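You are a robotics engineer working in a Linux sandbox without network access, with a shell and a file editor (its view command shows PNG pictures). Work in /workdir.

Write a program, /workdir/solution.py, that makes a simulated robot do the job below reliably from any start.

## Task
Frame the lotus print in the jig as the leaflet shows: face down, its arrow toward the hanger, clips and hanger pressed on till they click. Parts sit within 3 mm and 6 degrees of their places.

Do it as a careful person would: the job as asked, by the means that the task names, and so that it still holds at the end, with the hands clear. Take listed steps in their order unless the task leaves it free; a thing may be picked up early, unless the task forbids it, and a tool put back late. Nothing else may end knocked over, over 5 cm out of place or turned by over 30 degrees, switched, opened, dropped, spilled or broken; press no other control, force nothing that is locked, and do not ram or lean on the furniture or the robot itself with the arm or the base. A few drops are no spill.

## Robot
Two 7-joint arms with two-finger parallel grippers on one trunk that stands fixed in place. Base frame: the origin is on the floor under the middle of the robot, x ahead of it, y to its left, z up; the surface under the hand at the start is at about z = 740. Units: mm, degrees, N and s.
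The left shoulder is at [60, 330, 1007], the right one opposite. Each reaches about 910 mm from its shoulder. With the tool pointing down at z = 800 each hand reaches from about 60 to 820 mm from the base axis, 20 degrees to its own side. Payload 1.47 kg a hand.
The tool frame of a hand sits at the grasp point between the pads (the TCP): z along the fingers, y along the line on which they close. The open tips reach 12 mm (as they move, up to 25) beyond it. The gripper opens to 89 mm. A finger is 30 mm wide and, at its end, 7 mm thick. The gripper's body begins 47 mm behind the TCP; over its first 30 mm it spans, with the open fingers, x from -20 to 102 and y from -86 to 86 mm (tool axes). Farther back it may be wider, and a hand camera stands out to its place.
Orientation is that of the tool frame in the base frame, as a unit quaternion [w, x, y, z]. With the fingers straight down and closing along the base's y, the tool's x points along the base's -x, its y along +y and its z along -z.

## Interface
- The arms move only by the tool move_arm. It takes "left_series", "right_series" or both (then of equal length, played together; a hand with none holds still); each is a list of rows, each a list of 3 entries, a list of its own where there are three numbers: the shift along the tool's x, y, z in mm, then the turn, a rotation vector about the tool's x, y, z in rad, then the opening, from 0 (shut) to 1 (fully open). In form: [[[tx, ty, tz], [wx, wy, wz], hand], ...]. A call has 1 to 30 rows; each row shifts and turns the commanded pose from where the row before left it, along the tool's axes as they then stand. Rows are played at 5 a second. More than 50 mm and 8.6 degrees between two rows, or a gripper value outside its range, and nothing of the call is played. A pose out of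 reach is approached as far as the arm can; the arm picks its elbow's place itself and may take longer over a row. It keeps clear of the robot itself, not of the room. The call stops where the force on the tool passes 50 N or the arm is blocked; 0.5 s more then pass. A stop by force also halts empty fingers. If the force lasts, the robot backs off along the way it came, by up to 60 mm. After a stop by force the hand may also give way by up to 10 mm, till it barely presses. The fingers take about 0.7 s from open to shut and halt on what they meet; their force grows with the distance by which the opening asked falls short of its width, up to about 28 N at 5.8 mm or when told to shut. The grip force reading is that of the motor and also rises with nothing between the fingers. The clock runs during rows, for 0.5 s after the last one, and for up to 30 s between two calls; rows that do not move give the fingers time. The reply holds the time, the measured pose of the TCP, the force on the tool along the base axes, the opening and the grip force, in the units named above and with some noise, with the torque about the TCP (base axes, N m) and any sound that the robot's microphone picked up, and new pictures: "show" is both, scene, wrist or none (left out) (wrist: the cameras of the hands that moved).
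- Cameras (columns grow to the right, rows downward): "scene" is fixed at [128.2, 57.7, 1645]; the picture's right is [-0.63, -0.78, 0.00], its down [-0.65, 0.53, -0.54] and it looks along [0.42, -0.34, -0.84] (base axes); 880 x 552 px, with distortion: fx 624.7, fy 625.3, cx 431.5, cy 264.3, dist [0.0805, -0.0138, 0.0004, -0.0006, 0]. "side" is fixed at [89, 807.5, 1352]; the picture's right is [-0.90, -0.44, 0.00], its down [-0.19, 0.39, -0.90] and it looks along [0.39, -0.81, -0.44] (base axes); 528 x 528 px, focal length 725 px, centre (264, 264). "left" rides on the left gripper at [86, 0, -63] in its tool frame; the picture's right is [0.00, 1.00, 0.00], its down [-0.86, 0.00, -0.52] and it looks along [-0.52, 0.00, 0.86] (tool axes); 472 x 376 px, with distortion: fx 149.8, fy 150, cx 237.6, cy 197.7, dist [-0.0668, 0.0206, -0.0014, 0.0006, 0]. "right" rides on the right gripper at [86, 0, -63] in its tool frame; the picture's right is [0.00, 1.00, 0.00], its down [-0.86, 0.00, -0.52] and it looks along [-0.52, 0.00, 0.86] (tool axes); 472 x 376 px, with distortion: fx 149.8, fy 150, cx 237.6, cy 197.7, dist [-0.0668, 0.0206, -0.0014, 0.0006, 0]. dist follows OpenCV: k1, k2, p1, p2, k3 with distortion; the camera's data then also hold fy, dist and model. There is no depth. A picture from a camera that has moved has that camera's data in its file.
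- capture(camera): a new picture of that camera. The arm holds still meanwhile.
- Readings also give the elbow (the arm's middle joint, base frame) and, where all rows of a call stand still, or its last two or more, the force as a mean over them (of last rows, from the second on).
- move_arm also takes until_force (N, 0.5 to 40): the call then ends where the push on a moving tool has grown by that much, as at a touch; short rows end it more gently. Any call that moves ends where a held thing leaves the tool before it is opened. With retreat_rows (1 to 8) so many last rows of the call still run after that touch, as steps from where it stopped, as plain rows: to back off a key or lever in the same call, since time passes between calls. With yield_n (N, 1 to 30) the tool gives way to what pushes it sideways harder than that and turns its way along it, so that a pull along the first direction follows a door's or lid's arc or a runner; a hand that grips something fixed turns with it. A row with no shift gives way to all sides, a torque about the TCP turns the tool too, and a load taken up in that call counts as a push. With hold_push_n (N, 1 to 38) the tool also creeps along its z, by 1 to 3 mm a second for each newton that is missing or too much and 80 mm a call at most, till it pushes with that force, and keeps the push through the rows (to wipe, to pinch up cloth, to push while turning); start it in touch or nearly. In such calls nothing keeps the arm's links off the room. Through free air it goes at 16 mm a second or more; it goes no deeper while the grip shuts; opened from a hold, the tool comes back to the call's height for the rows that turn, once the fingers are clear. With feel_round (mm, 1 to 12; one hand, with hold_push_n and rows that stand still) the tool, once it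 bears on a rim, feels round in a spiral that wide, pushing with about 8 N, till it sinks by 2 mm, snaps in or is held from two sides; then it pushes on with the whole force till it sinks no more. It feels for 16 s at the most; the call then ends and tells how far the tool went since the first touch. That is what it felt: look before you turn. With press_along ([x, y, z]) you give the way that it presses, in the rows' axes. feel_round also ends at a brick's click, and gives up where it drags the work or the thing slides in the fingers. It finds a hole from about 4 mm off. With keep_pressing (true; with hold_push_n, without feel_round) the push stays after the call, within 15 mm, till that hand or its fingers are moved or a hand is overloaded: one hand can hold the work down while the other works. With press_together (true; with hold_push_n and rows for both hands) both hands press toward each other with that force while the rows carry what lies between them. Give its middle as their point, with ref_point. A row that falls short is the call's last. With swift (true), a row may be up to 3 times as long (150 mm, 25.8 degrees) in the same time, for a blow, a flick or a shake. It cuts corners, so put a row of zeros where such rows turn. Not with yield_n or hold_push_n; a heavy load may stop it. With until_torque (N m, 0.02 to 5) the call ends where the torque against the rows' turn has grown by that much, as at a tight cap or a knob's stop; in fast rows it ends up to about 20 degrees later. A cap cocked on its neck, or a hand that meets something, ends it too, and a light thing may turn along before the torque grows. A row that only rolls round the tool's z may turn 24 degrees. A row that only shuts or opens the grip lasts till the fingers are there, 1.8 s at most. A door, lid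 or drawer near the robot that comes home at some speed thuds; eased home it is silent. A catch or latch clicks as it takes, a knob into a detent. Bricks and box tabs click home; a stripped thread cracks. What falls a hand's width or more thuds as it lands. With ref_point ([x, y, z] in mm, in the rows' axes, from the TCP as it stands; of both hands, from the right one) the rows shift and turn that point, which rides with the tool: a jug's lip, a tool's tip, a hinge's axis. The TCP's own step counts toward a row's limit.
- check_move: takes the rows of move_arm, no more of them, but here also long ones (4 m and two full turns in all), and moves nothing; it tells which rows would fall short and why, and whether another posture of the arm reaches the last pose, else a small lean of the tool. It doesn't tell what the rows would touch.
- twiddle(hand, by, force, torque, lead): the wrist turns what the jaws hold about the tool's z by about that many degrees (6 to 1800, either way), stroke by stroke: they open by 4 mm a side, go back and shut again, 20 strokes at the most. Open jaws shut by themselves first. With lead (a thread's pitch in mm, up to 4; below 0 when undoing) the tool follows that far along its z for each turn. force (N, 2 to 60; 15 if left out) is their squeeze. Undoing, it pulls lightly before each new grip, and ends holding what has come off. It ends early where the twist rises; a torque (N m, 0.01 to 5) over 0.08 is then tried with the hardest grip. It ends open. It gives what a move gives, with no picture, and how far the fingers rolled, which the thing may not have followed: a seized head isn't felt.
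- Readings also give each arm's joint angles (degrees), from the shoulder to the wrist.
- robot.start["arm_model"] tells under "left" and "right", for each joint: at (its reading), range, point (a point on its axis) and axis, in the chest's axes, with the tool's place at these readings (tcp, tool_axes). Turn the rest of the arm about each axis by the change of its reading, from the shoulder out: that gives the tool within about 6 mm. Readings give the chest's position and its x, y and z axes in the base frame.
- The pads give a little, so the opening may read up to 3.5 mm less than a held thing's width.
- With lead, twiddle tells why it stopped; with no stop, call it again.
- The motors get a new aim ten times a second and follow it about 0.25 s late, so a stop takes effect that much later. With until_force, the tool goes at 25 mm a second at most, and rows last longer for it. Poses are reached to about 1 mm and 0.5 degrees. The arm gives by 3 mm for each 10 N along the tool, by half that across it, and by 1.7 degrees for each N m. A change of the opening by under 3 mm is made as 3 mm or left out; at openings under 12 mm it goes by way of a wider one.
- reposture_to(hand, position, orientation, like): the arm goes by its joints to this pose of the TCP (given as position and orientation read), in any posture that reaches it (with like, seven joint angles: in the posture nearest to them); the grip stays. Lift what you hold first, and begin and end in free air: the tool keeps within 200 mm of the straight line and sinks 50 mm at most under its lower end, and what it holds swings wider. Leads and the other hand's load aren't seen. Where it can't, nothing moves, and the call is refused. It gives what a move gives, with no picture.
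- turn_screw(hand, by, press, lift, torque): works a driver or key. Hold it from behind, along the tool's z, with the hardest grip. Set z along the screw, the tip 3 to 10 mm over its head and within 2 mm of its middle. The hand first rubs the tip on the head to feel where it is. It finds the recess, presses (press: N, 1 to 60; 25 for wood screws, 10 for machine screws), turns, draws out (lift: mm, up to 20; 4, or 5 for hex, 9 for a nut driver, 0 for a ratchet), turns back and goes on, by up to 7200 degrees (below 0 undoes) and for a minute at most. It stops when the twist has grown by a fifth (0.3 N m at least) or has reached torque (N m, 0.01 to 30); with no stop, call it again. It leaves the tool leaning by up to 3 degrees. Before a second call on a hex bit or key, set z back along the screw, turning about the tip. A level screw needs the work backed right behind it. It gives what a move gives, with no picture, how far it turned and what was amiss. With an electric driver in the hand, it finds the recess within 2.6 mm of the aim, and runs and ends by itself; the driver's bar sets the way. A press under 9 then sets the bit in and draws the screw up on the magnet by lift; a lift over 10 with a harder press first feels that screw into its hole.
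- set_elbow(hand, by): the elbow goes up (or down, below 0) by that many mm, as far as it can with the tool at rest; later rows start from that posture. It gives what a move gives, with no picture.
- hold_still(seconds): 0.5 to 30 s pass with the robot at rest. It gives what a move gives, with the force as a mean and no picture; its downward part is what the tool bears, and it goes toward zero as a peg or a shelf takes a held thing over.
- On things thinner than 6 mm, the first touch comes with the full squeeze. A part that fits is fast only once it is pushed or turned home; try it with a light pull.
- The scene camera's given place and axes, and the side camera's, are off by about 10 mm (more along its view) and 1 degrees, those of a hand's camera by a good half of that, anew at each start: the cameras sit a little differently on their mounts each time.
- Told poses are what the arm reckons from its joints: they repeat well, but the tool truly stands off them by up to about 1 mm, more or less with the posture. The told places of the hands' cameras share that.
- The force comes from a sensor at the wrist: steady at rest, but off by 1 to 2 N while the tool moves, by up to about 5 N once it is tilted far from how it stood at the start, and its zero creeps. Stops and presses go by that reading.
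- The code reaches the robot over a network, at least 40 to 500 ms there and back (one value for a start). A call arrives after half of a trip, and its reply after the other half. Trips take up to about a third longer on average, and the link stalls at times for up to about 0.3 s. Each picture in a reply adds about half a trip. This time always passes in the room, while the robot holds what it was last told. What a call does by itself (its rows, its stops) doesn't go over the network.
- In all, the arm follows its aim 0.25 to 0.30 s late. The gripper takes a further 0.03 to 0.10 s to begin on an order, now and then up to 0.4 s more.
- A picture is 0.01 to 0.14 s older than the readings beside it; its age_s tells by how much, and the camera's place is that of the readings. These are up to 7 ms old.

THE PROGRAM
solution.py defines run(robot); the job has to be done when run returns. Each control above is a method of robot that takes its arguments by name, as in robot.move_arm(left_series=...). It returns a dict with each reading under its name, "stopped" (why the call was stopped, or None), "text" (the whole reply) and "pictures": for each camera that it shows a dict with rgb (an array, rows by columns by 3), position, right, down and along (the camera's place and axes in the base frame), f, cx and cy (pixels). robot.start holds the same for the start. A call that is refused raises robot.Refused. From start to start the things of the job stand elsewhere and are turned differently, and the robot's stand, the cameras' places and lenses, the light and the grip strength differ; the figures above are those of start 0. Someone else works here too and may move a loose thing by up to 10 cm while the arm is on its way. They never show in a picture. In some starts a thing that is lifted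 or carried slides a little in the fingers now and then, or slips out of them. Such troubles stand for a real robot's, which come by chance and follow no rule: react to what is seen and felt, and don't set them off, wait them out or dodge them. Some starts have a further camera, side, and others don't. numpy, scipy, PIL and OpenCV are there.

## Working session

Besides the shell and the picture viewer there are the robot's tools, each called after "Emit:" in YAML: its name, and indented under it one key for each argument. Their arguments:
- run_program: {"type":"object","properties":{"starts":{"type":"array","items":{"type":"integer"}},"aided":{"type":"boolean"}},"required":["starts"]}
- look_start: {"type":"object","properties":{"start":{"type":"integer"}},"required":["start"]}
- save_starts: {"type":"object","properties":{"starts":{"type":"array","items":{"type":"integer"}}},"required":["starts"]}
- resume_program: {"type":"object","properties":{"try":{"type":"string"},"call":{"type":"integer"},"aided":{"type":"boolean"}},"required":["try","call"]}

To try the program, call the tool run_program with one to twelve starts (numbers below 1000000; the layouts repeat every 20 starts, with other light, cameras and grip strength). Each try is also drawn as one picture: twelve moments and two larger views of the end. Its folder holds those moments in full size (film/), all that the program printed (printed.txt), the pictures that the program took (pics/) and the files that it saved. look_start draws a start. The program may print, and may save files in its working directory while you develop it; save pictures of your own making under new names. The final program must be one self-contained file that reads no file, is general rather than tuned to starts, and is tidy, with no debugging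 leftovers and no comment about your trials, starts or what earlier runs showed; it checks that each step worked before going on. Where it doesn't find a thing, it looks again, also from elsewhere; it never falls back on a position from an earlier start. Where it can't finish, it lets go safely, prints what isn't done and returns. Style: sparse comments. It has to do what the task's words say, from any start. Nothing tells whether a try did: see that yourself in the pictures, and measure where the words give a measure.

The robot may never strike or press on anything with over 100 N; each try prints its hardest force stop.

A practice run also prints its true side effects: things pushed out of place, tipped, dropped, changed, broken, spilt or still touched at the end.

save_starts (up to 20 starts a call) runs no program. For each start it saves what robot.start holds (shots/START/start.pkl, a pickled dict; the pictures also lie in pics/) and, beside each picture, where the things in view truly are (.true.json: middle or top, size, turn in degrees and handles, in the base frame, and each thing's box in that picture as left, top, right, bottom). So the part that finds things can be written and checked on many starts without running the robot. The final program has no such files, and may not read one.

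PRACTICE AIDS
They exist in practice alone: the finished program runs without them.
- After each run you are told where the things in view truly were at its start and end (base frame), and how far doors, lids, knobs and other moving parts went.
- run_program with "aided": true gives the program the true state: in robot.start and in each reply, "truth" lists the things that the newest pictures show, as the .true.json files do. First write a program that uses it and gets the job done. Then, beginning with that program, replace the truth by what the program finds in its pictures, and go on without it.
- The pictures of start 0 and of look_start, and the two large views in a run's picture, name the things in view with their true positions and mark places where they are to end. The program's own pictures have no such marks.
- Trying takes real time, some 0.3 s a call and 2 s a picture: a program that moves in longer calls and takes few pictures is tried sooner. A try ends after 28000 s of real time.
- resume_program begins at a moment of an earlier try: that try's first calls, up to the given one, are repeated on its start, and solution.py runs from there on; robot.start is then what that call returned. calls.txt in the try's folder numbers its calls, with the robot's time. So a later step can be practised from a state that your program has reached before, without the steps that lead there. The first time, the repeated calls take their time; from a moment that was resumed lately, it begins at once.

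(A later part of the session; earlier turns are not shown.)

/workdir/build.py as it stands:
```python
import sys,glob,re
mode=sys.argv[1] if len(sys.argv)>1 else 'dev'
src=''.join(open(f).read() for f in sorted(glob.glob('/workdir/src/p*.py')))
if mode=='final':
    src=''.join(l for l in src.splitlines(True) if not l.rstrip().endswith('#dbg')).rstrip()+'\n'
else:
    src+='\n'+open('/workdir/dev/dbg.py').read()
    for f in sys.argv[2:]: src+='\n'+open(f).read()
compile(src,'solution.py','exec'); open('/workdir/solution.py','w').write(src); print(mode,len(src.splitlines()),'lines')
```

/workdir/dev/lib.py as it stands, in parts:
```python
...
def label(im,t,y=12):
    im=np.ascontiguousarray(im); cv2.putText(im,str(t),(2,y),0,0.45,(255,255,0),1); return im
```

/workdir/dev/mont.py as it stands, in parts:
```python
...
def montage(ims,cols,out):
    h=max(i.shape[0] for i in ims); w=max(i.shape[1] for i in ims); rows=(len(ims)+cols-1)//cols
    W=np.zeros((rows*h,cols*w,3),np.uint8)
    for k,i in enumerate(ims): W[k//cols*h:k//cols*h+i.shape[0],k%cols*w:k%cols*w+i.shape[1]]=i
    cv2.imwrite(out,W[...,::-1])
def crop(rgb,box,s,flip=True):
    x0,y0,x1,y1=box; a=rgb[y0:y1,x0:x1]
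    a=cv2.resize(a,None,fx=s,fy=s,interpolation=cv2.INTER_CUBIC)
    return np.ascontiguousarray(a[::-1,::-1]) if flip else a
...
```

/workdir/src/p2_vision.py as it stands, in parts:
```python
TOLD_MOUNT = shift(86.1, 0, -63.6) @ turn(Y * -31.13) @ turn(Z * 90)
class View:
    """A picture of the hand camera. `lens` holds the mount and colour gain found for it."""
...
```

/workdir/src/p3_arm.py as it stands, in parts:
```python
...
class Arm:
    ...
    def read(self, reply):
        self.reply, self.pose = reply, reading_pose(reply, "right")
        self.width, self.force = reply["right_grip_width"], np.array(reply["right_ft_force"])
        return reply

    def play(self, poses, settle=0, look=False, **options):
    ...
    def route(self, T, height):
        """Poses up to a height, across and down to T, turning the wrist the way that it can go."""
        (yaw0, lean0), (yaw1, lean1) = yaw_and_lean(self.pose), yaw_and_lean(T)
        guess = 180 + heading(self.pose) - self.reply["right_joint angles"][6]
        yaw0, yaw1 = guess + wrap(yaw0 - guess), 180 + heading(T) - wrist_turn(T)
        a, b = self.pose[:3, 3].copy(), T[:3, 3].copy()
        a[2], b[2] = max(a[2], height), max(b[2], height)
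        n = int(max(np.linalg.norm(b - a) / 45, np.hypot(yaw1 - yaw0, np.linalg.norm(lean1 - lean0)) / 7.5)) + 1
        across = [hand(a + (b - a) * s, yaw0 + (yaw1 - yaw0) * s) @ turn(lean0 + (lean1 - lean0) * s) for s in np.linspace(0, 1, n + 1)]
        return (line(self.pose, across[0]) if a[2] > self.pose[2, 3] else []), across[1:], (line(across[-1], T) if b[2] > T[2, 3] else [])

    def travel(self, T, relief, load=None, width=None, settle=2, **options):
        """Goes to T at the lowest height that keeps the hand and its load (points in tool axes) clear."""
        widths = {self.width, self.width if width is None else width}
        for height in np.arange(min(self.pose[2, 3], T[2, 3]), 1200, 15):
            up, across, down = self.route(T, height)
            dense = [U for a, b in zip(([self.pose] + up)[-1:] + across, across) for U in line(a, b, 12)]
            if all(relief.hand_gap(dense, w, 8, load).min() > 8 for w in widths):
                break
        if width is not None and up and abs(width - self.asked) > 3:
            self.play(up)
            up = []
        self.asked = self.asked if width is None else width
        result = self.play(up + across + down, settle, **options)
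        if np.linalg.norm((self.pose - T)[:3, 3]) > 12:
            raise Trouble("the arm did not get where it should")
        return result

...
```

Emit:
run_program:
  starts: [0,8]
  aided: true

```text
start 0: the program ran to its end; ended at 104 s after 35 calls; force stops 0; side effects: none; picture: runs/006_start0/film.png
truly, at the start (base frame, mm): green framing jig middle [558.0, -240.0, 750.0], turned -90.0 degrees; long frame bar middle [594.0, 140.0, 756.0], turned -2.0 degrees; pinned short frame bar middle [592.0, 74.0, 756.0], turned -2.0 degrees; long frame bar middle [513.0, 6.0, 756.0], turned -1.0 degrees; plain short frame bar middle [589.0, -58.0, 754.0], turned -2.0 degrees; clear pane middle [618.0, -546.0, 812.0], turned 90.0 degrees; cream window mount middle [618.0, -427.0, 811.0], turned 90.0 degrees; lotus print middle [618.0, -606.0, 811.0], turned 90.0 degrees; brown backing board middle [618.0, -485.0, 811.0], turned 174.0 degrees; red dovetail key middle [510.0, -455.0, 754.0], turned 0.0 degrees; red dovetail key middle [516.0, -515.0, 754.0], turned 87.0 degrees; red dovetail key middle [591.0, -460.0, 754.0], turned -160.0 degrees; red dovetail key middle [478.0, -372.0, 749.0], turned -122.0 degrees; black frame clip middle [422.0, -515.0, 755.0], turned 30.0 degrees; black frame clip middle [390.0, -444.0, 747.0], turned -176.0 degrees; black frame clip middle [561.0, -576.0, 755.0], turned -78.0 degrees
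truly, at the end (base frame, mm): green framing jig middle [489.0, -242.0, 750.0], turned -90.0 degrees; long frame bar middle [594.0, 140.0, 756.0], turned -2.0 degrees; pinned short frame bar middle [592.0, 74.0, 756.0], turned -2.0 degrees; long frame bar middle [513.0, 6.0, 756.0], turned -1.0 degrees; plain short frame bar middle [589.0, -58.0, 754.0], turned -2.0 degrees; clear pane middle [618.0, -546.0, 812.0], turned 90.0 degrees; cream window mount middle [618.0, -427.0, 811.0], turned 90.0 degrees; lotus print middle [618.0, -606.0, 811.0], turned 90.0 degrees; brown backing board middle [618.0, -485.0, 811.0], turned 174.0 degrees; red dovetail key middle [510.0, -455.0, 754.0], turned 0.0 degrees; red dovetail key middle [516.0, -515.0, 754.0], turned 87.0 degrees; red dovetail key middle [591.0, -460.0, 754.0], turned -160.0 degrees; red dovetail key middle [478.0, -372.0, 749.0], turned -122.0 degrees; black frame clip middle [422.0, -515.0, 755.0], turned 30.0 degrees; black frame clip middle [390.0, -444.0, 747.0], turned -176.0 degrees; black frame clip middle [561.0, -576.0, 755.0], turned -78.0 degrees

start 8: the program ran to its end; ended at 105 s after 37 calls; force stops 0; side effects: none; picture: runs/006_start8/film.png
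truly, at the start (base frame, mm): green framing jig middle [504.0, -335.0, 750.0], turned 83.0 degrees; long frame bar middle [525.0, 46.0, 756.0], turned 4.0 degrees; pinned short frame bar middle [529.0, -20.0, 756.0], turned 4.0 degrees; long frame bar middle [533.0, -86.0, 756.0], turned 4.0 degrees; plain short frame bar middle [538.0, -151.0, 754.0], turned 4.0 degrees; clear pane middle [618.0, -646.0, 812.0], turned 90.0 degrees; cream window mount middle [618.0, -527.0, 811.0], turned 90.0 degrees; lotus print middle [618.0, -706.0, 811.0], turned 90.0 degrees; brown backing board middle [618.0, -585.0, 811.0], turned 177.0 degrees; red dovetail key middle [483.0, -589.0, 754.0], turned -34.0 degrees; red dovetail key middle [533.0, -613.0, 754.0], turned 51.0 degrees; red dovetail key middle [451.0, -629.0, 754.0], turned 178.0 degrees; red dovetail key middle [389.0, -634.0, 750.0], turned 34.0 degrees; black frame clip middle [468.0, -498.0, 755.0], turned 138.0 degrees; black frame clip middle [494.0, -551.0, 755.0], turned 115.0 degrees; black frame clip middle [405.0, -570.0, 755.0], turned 11.0 degrees
truly, at the end (base frame, mm): green framing jig middle [504.0, -335.0, 750.0], turned 83.0 degrees; long frame bar middle [525.0, 46.0, 756.0], turned 4.0 degrees; pinned short frame bar middle [529.0, -20.0, 756.0], turned 4.0 degrees; long frame bar middle [533.0, -86.0, 756.0], turned 4.0 degrees; plain short frame bar middle [538.0, -151.0, 754.0], turned 4.0 degrees; clear pane middle [618.0, -646.0, 812.0], turned 90.0 degrees; cream window mount middle [618.0, -527.0, 811.0], turned 90.0 degrees; lotus print middle [618.0, -706.0, 811.0], turned 90.0 degrees; brown backing board middle [618.0, -585.0, 811.0], turned 177.0 degrees; red dovetail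 key middle [483.0, -589.0, 754.0], turned -34.0 degrees; red dovetail key middle [533.0, -613.0, 754.0], turned 51.0 degrees; red dovetail key middle [451.0, -629.0, 754.0], turned 178.0 degrees; red dovetail key middle [389.0, -634.0, 750.0], turned 34.0 degrees; black frame clip middle [468.0, -498.0, 755.0], turned 138.0 degrees; black frame clip middle [494.0, -551.0, 755.0], turned 115.0 degrees; black frame clip middle [405.0, -570.0, 755.0], turned 11.0 degrees
```

```bash
cd /workdir/runs; ls; cat 00[67]*/log.txt; cut -c1-190 006*/moves.txt
```

```text
002_start1
003_start1
004_start1
005_start2
006_start0
006_start8
[c11 p7] touch 776.3 0.0 [ 0.   0.1 -0.1]
[c35 p28] real 138.55
[c11 p7] touch 776.6 0.0 [0.1 0.2 0.1]
[c37 p30] real 142.3
1 move_arm 0 {} t 3.5 [442.4, -481.9, 1080.8] w 88.8 0.0 F [0.3, -0.2, -0.2] J [-70 -18  41 112  12  82 148]   2.9s
2 move_arm 27 {'show': 'wrist'} t 9.6 [430.2, -249.8, 1080.2] w 88.8 0.0 F [0.3, -0.3, -0.3] J [-16 -35  22 132  12  66   1]   5.7s
3 move_arm 7 {'show': 'wrist'} t 11.7 [530.7, -240.3, 897.8] w 88.8 0.0 F [0.2, -0.1, -0.6] J [-22  -2  33 136  -4  31  14]   2.9s
4 move_arm 11 {'show': 'wrist'} t 14.7 [546.3, -219.8, 894.9] w 39.5 0.0 F [0.1, 0.3, -0.2] J [-14  10  32 119 -20  52  90]   3.0s
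5 move_arm 10 {'show': 'wrist'} t 17.4 [575.2, -201.7, 865.8] w 88.8 0.0 F [0.2, -0.1, -0.1] J [-14  18  28 114  -6  47 132]   3.4s
6 move_arm 23 {'show': 'wrist'} t 22.8 [536.2, -255.0, 828.7] w 15.5 0.0 F [0.0, 0.1, -0.1] J [-42  22  53 124 -26  45  -7]   5.6s
7 move_arm 10 {'show': 'wrist'} t 25.5 [559.1, -286.0, 848.7] w 88.8 0.1 F [0.1, 0.1, -0.1] J [-53  29  63 118 -33  53 -62]   3.8s
8 move_arm 10 {'show': 'wrist'} t 28.3 [581.3, -260.0, 857.8] w 88.8 0.1 F [-0.1, -0.2, -0.1] J [ -46   55   67   90  -29   81 -116]   3.4s
9 move_arm 20 {} t 33.0 [558.4, -239.8, 792.1] w 0.0 23.1 F [0.1, 0.0, -0.2] J [-28  28  40 119 -27  42   9]   4.8s
10 move_arm 15 {'until_force': 2.0} t 36.2 [557.5, -240.3, 776.3] w 0.0 22.5 F [-0.1, 0.0, 0.4] J [-27  30  39 119 -29  40  10] STOP stopped in row 13 (right hand): the force on the tool cha
11 hold_still 0 {'seconds': 0.5} t 37.3 [557.6, -240.2, 776.3] w 0.0 22.7 F [0.0, 0.1, -0.1] J [-27  30  39 119 -29  40  10]   2.0s
12 move_arm 2 {'show': 'wrist'} t 38.4 [557.6, -240.3, 786.8] w 0.0 22.5 F [0.2, 0.0, 0.0] J [-28  29  40 119 -28  41  10]   1.7s
13 move_arm 1 {} t 39.4 [557.9, -239.8, 801.3] w 0.0 22.7 F [0.3, 0.1, 0.0] J [-29  27  41 119 -26  43   8]   1.3s
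14 move_arm 10 {'show': 'wrist'} t 42.0 [556.0, 48.5, 1002.0] w 88.8 0.1 F [0.0, -0.1, -0.1] J [  3  29  47  84 -27  68  33]   3.0s
15 move_arm 12 {'show': 'wrist'} t 45.2 [538.2, -13.8, 952.6] w 88.8 0.0 F [0.0, -0.2, -0.2] J [-24  33  67  99 -25  62 -41]   4.2s
16 move_arm 15 {'show': 'wrist'} t 49.0 [544.3, -519.6, 1035.0] w 88.8 0.1 F [0.2, -0.1, -0.2] J [-106   11   89  107   -9   63  -15]   5.7s
17 move_arm 7 {'show': 'wrist'} t 51.1 [564.0, -374.7, 904.3] w 88.8 0.1 F [0.0, 0.0, -0.3] J [-74  14  71 125 -19  42   8]   4.0s
18 move_arm 4 {'show': 'wrist'} t 52.8 [564.3, -455.9, 905.6] w 88.8 0.0 F [0.4, -0.3, -0.3] J [-80  18  68 121 -21  43   0]   2.7s
19 move_arm 4 {'show': 'wrist'} t 54.3 [564.1, -514.8, 905.7] w 88.8 0.1 F [0.2, -0.2, 0.0] J [-81  22  64 117 -23  46  -5]   2.7s
20 move_arm 4 {'show': 'wrist'} t 55.9 [564.2, -574.8, 904.9] w 88.8 0.1 F [0.1, -0.2, -0.3] J [-82  27  60 111 -26  48 -10]   3.2s
21 move_arm 5 {'show': 'wrist'} t 57.6 [564.4, -665.1, 905.4] w 88.8 0.1 F [0.2, 0.0, -0.2] J [-80  36  55  98 -29  54 -17]   2.7s
22 move_arm 13 {'show': 'wrist'} t 61.0 [582.8, -635.4, 906.9] w 88.8 0.0 F [0.1, 0.0, 0.0] J [-56  31  35  91 -24  62  66]   5.4s
23 move_arm 11 {'show': 'wrist'} t 64.0 [457.0, -600.9, 876.4] w 88.8 0.1 F [0.1, 0.0, -0.1] J [-61  10  30 122 -13  51 106]   5.9s
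24 move_arm 5 {'show': 'wrist'} t 65.7 [463.8, -500.4, 877.7] w 88.8 0.0 F [0.3, 0.0, 0.0] J [-53   3  32 129  -7  52 134]   2.4s
25 move_arm 30 {} t 72.5 [451.3, -445.0, 893.3] w 88.8 0.1 F [0.1, -0.3, -0.2] J [-38  -7  20 137  10  49 -91]   7.7s
26 move_arm 9 {'show': 'wrist'} t 74.9 [448.2, -433.5, 877.9] w 88.8 0.0 F [0.4, 0.1, -0.1] J [ -34   -4   17  136    7   51 -131]   4.1s
27 move_arm 18 {'show': 'wrist'} t 79.3 [475.0, -515.7, 837.6] w 88.8 0.1 F [0.1, 0.2, 0.0] J [-41   8  17 130  -4  42 -22]   4.9s
28 move_arm 10 {'show': 'wrist'} t 82.0 [484.2, -488.2, 849.4] w 88.8 0.2 F [0.0, -0.2, 0.1] J [-36   7  15 130  -2  44  21]   4.2s
29 move_arm 12 {'show': 'wrist'} t 85.2 [437.4, -371.6, 800.4] w 88.8 0.1 F [0.0, 0.0, 0.2] J [-27   1  20 147  -1  32  -5]   5.2s
30 move_arm 17 {'show': 'wrist'} t 89.4 [470.4, -331.8, 799.9] w 88.8 0.2 F [0.1, -0.2, -0.2] J [-24   7  24 141  -5  33  83]   6.3s
31 move_arm 10 {'show': 'wrist'} t 92.2 [351.5, -429.2, 798.6] w 88.8 0.1 F [0.2, -0.1, -0.1] J [-35 -12  18 161   7  30  -4]   4.3s
32 move_arm 13 {'show': 'wrist'} t 95.5 [370.3, -480.2, 798.3] w 88.8 0.0 F [0.0, 0.0, -0.3] J [-30  -4   5 154   1  30 -86]   4.4s
33 move_arm 12 {'show': 'wrist'} t 98.7 [529.2, -602.5, 838.3] w 88.8 0.0 F [0.2, 0.0, 0.0] J [-34  22   4 110  -2  48 -69]   4.5s
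34 move_arm 16 {'show': 'wrist'} t 102.7 [529.3, -549.0, 882.6] w 88.8 0.1 F [0.0, 0.1, -0.2] J [-21  15  -4 113   2  52  14]   5.8s
35 move_arm 4 {} t 104.2 [529.4, -549.6, 982.9] w 88.8 0.0 F [0.4, 0.0, 0.0] J [-21   9  -4 104   1  68  14]   1.6s
1 move_arm 0 {} t 3.4 [186.5, -710.4, 1031.4] w 88.8 0.0 F [0.0, 0.2, -0.1] J [-74 -15   2 122   1  73 108]   2.9s
2 move_arm 27 {'show': 'wrist'} t 9.5 [430.0, -249.5, 1080.0] w 88.8 0.1 F [0.1, 0.2, -0.1] J [ -8 -33  17 132   8  66   5]   5.4s
3 move_arm 7 {'show': 'wrist'} t 11.5 [476.9, -335.1, 897.5] w 88.8 0.1 F [0.1, 0.2, -0.5] J [-12 -14  12 148   6  30  -6]   2.7s
4 move_arm 11 {'show': 'wrist'} t 14.3 [493.2, -315.0, 895.1] w 40.0 0.0 F [0.0, 0.1, -0.1] J [-22  -4  27 136 -10  45  72]   2.8s
5 move_arm 10 {'show': 'wrist'} t 17.1 [520.8, -297.7, 865.6] w 88.8 0.1 F [0.0, 0.0, 0.0] J [-22   6  24 130   3  43 115]   2.9s
6 move_arm 23 {'show': 'wrist'} t 22.3 [482.2, -349.4, 828.2] w 16.4 0.1 F [-0.1, -0.1, 0.1] J [-36   5  34 138  -5  38 -34]   6.6s
7 move_arm 10 {'show': 'wrist'} t 25.0 [504.5, -381.1, 848.1] w 88.8 0.1 F [0.1, 0.2, -0.1] J [-40   7  34 131  -6  43 -92]   4.0s
8 move_arm 10 {'show': 'wrist'} t 27.6 [527.7, -355.1, 858.6] w 88.8 0.0 F [0.0, -0.4, -0.1] J [ -45   30   42  104   -5   74 -141]   3.1s
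9 move_arm 20 {} t 32.3 [504.2, -334.4, 791.8] w 0.0 19.6 F [0.0, 0.3, 0.3] J [-26  14  25 134 -11  34 -13]   4.7s
10 move_arm 15 {'until_force': 2.0} t 35.4 [504.4, -334.5, 776.6] w 0.0 19.6 F [-0.2, 0.3, 0.0] J [-25  16  24 134 -12  32 -11] STOP stopped in row 13 (right hand): the force on the tool cha
11 hold_still 0 {'seconds': 0.5} t 36.4 [504.5, -334.5, 776.6] w 0.0 20.0 F [0.1, 0.2, 0.1] J [-25  16  24 134 -13  32 -11]   2.1s
12 move_arm 2 {'show': 'wrist'} t 37.4 [504.1, -334.9, 786.5] w 0.0 19.5 F [0.2, 0.3, 0.0] J [-25  15  24 134 -11  33 -12]   1.6s
13 move_arm 1 {} t 38.3 [504.2, -334.9, 800.9] w 0.0 19.9 F [0.0, 0.0, 0.0] J [-26  12  25 134  -9  36 -14]   0.8s
14 move_arm 10 {'show': 'wrist'} t 40.9 [500.4, -45.9, 1003.0] w 88.8 0.1 F [-0.1, 0.1, -0.2] J [ -7   2  41 112  -5  57  17]   2.9s
15 move_arm 12 {'show': 'wrist'} t 43.9 [484.0, -109.2, 952.5] w 88.8 0.0 F [0.1, 0.0, -0.3] J [-11  -1  34 121  12  55 -73]   4.1s
16 move_arm 15 {'show': 'wrist'} t 47.6 [491.4, -615.1, 1035.7] w 88.8 0.2 F [0.1, 0.3, 0.0] J [-42   1   6 107   6  64 -38]   5.2s
17 move_arm 7 {'show': 'wrist'} t 49.6 [564.7, -474.3, 905.2] w 88.8 0.1 F [-0.1, 0.2, -0.1] J [-30   8  14 121   1  41 -18]   4.3s
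18 move_arm 4 {'show': 'wrist'} t 51.1 [565.0, -556.3, 905.8] w 88.8 0.2 F [0.2, 0.1, -0.4] J [-40  14  16 113   1  44 -26]   2.7s
19 move_arm 4 {'show': 'wrist'} t 52.5 [563.8, -614.3, 905.4] w 88.8 0.0 F [-0.4, -0.1, -0.3] J [-43  18  13 107   1  46 -31]   2.3s
20 move_arm 4 {'show': 'wrist'} t 54.0 [564.1, -675.0, 905.9] w 88.8 0.0 F [0.1, 0.1, 0.0] J [-46  25  12  97   2  51 -37]   3.0s
21 move_arm 5 {'show': 'wrist'} t 55.6 [564.6, -765.3, 905.4] w 88.8 0.0 F [0.2, 0.1, -0.3] J [-50  37   9  78   1  58 -43]   3.2s
22 move_arm 13 {'show': 'wrist'} t 58.9 [582.5, -735.0, 906.3] w 88.8 0.0 F [0.0, 0.2, 0.0] J [-30  38 -10  75   3  63  42]   4.3s
23 move_arm 11 {'show': 'wrist'} t 61.7 [456.5, -701.6, 877.5] w 88.8 0.0 F [0.1, -0.1, 0.0] J [-24  20 -19 107   2  54  86]   4.1s
24 move_arm 5 {'show': 'wrist'} t 63.4 [463.7, -600.2, 876.9] w 88.8 0.1 F [0.1, -0.1, -0.1] J [-13  11 -20 119  -1  53 118]   3.2s
25 move_arm 30 {} t 70.0 [451.4, -545.3, 892.6] w 88.8 0.1 F [0.0, -0.1, -0.4] J [ -18    2  -13  128    7   52 -101]   6.7s
26 move_arm 9 {'show': 'wrist'} t 72.4 [448.6, -533.4, 877.7] w 88.8 0.1 F [0.1, 0.1, -0.3] J [ -17    4  -12  128    5   53 -142]   4.5s
27 move_arm 18 {'show': 'wrist'} t 76.7 [461.7, -589.2, 812.8] w 88.8 0.0 F [0.1, 0.4, -0.3] J [-16  11 -17 136  30  23 -60]   5.9s
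28 move_arm 9 {'show': 'wrist'} t 79.1 [451.0, -562.8, 837.7] w 88.8 0.0 F [0.2, 0.0, -0.2] J [ -5   9 -26 130   6  42   4]   4.2s
29 move_arm 10 {'show': 'wrist'} t 81.8 [492.4, -613.0, 838.5] w 88.8 0.1 F [0.1, -0.2, -0.1] J [-14  20 -21 116   9  47 -40]   3.5s
30 move_arm 7 {'show': 'wrist'} t 83.8 [493.4, -626.7, 842.3] w 88.8 0.1 F [0.4, 0.0, -0.1] J [-18  20 -18 114   8  47 -60]   3.2s
31 move_arm 13 {'show': 'wrist'} t 87.1 [419.7, -603.7, 804.6] w 88.8 0.1 F [0.1, -0.1, -0.3] J [-11  13 -26 132  10  36  -4]   4.5s
32 move_arm 16 {'show': 'wrist'} t 90.9 [419.8, -655.1, 805.7] w 88.8 0.0 F [0.2, 0.0, 0.1] J [-23  18 -19 124   9  39 -88]   7.2s
33 move_arm 13 {'show': 'wrist'} t 94.2 [357.5, -607.0, 801.5] w 88.8 0.0 F [0.0, -0.2, 0.1] J [-11   6 -31 142   6  33  -8]   4.7s
34 move_arm 13 {'show': 'wrist'} t 97.4 [410.4, -599.2, 801.3] w 88.8 0.1 F [0.0, -0.2, 0.1] J [  3  14 -40 134  16  36  71]   4.8s
35 move_arm 13 {'show': 'wrist'} t 100.7 [372.9, -543.3, 807.0] w 88.8 0.0 F [0.3, -0.1, 0.1] J [  0   0 -34 147   0  33   6]   4.2s
36 move_arm 13 {'show': 'wrist'} t 103.9 [374.1, -596.5, 806.8] w 88.8 0.1 F [0.0, -0.1, 0.0] J [ -8   6 -32 141   6  34 -85]   4.8s
37 move_arm 4 {} t 105.4 [373.7, -596.7, 906.3] w 88.8 0.1 F [0.1, -0.1, -0.2] J [ -8  -8 -32 135  -6  52 -76]   1.2s
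```

```bash
cd /workdir/dev; cat >> lib.py <<'E'
def load(run,lens=None,tags=None):
    lens=lens or {'mount':TOLD_MOUNT,'gain':np.ones(3,np.float32)}; out=[]
    for f in sorted(glob.glob(glob.glob('/workdir/runs/'+run)[0]+'/views/*.pkl')):
        p,w,tag,truth=pickle.load(open(f,'rb'))
        if tags and not tag.startswith(tuple(tags)): continue
        v=View(p,w,lens); v.tag=tag; v.truth=truth; v.n=int(os.path.basename(f)[:3]); out.append(v)
    return out
def up(v,s=1): return label(crop(v.rgb,(0,0,472,376),s),'%d %s'%(v.n,v.tag))
E
python3 -c "
from lib import *
V=load('006_start0')
print([(v.n,[t['centre'][0] for t in v.truth if 'jig' in t['name']]) for v in V])
montage([up(v,0.8) for v in V[:25]],5,'../v/a.png')
"; ls -la --time-style=full-iso ../runs/006*/ | cut -c30-
```

```text
[(0, [558.0]), (1, [558.0]), (2, [558.0]), (3, [558.0]), (4, [558.0]), (5, [558.0]), (6, [558.0]), (7, [489.0]), (8, [489.0]), (9, [489.0]), (10, [489.0]), (11, [489.0]), (12, [489.0]), (13, [489.0]), (14, [489.0]), (15, [489.0]), (16, [489.0]), (17, [489.0]), (18, [489.0]), (19, [489.0]), (20, [489.0]), (21, [489.0]), (22, [489.0]), (23, [489.0]), (24, [489.0]), (25, [489.0]), (26, [489.0]), (27, [489.0])]


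096 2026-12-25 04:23:59.762296376 +0000 .
096 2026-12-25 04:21:19.014289596 +0000 ..
658 1970-01-01 00:00:00.000000000 +0000 calls.txt
096 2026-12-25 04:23:59.754296376 +0000 film
331 1970-01-01 00:00:00.000000000 +0000 film.png
 64 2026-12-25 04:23:38.462485968 +0000 log.txt
890 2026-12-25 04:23:38.462485968 +0000 moves.txt
096 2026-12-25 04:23:36.840584238 +0000 pics
  0 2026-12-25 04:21:19.558842577 +0000 printed.txt
766 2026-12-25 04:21:19.020820802 +0000 solution.py
096 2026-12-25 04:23:36.846295410 +0000 views



096 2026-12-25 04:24:08.242296734 +0000 .
096 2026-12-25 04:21:19.014289596 +0000 ..
697 1970-01-01 00:00:00.000000000 +0000 calls.txt
096 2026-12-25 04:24:08.234296734 +0000 film
516 1970-01-01 00:00:00.000000000 +0000 film.png
 60 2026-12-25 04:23:41.296821726 +0000 log.txt
151 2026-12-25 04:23:41.296821726 +0000 moves.txt
096 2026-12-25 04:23:40.086484380 +0000 pics
  0 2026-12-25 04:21:18.595906188 +0000 printed.txt
766 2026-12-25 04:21:17.847197103 +0000 solution.py
096 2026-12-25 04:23:40.094295547 +0000 views
```

View /workdir/v/a.png

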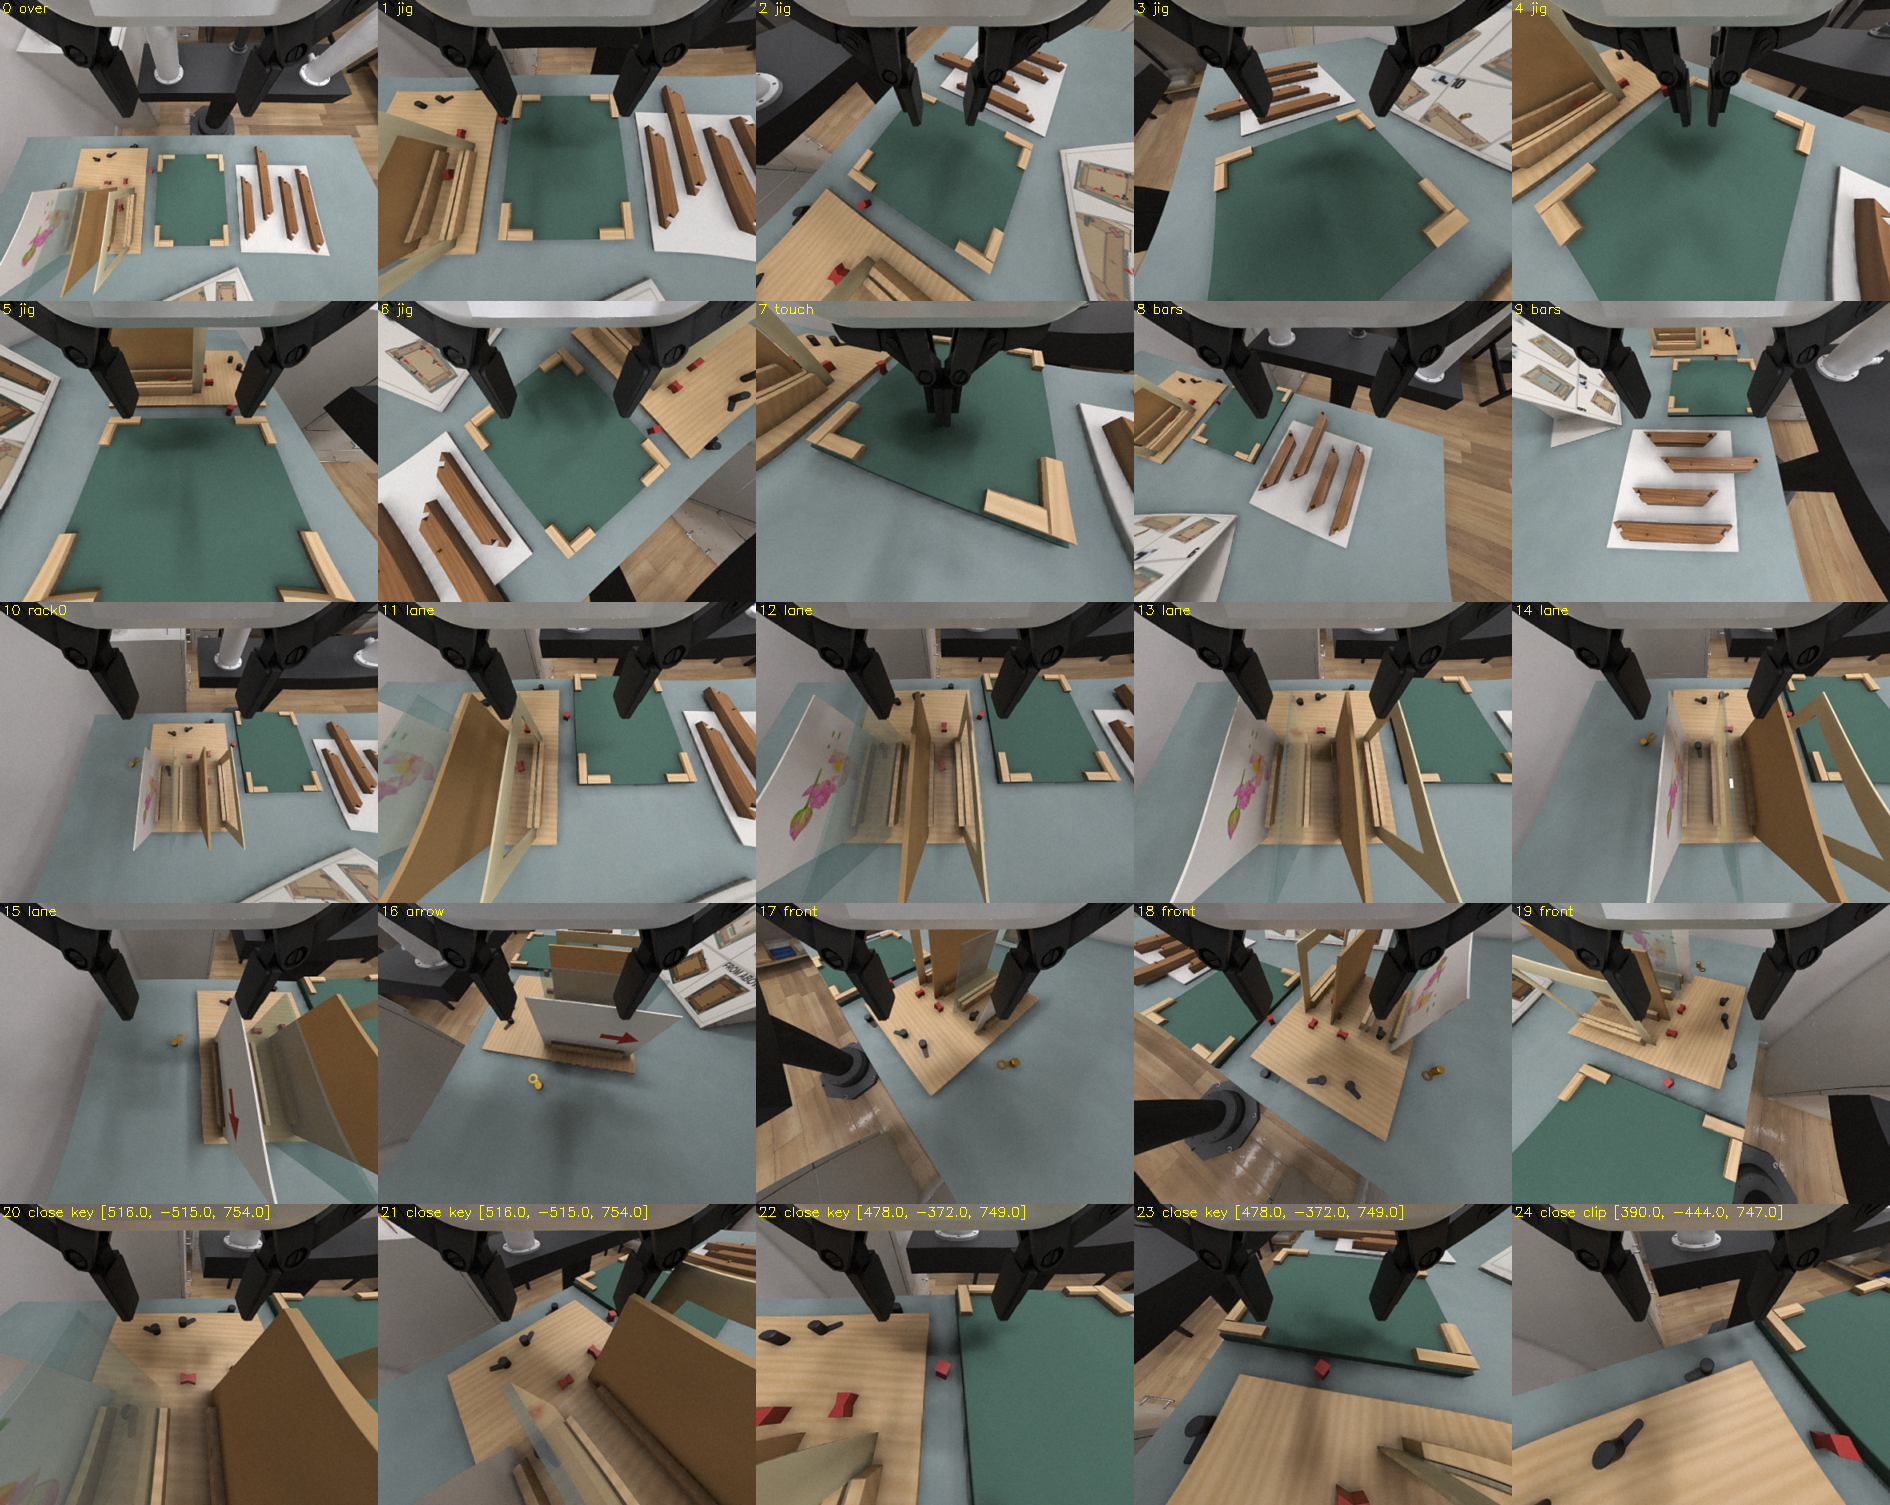

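```bash
cd /workdir; python3 - <<'E'
import re
p='src/p3_arm.py'; s=open(p).read()
s=s.replace("n = int(max(np.linalg.norm(b - a) / 45, np.hypot(yaw1 - yaw0, np.linalg.norm(lean1 - lean0)) / 7.5)) + 1","n = int(max(np.linalg.norm(b - a) / 80, np.hypot(yaw1 - yaw0, np.linalg.norm(lean1 - lean0)) / 18)) + 1")
s=s.replace("result = self.play(up + across + down, settle, **options)","result = self.play(up + up[-1:] + across + (across[-1:] + down if down else []), settle, swift=True, **options)")
open(p,'w').write(s)
E
python3 build.py dev dev/collect.py
```

```text
dev 652 lines
```

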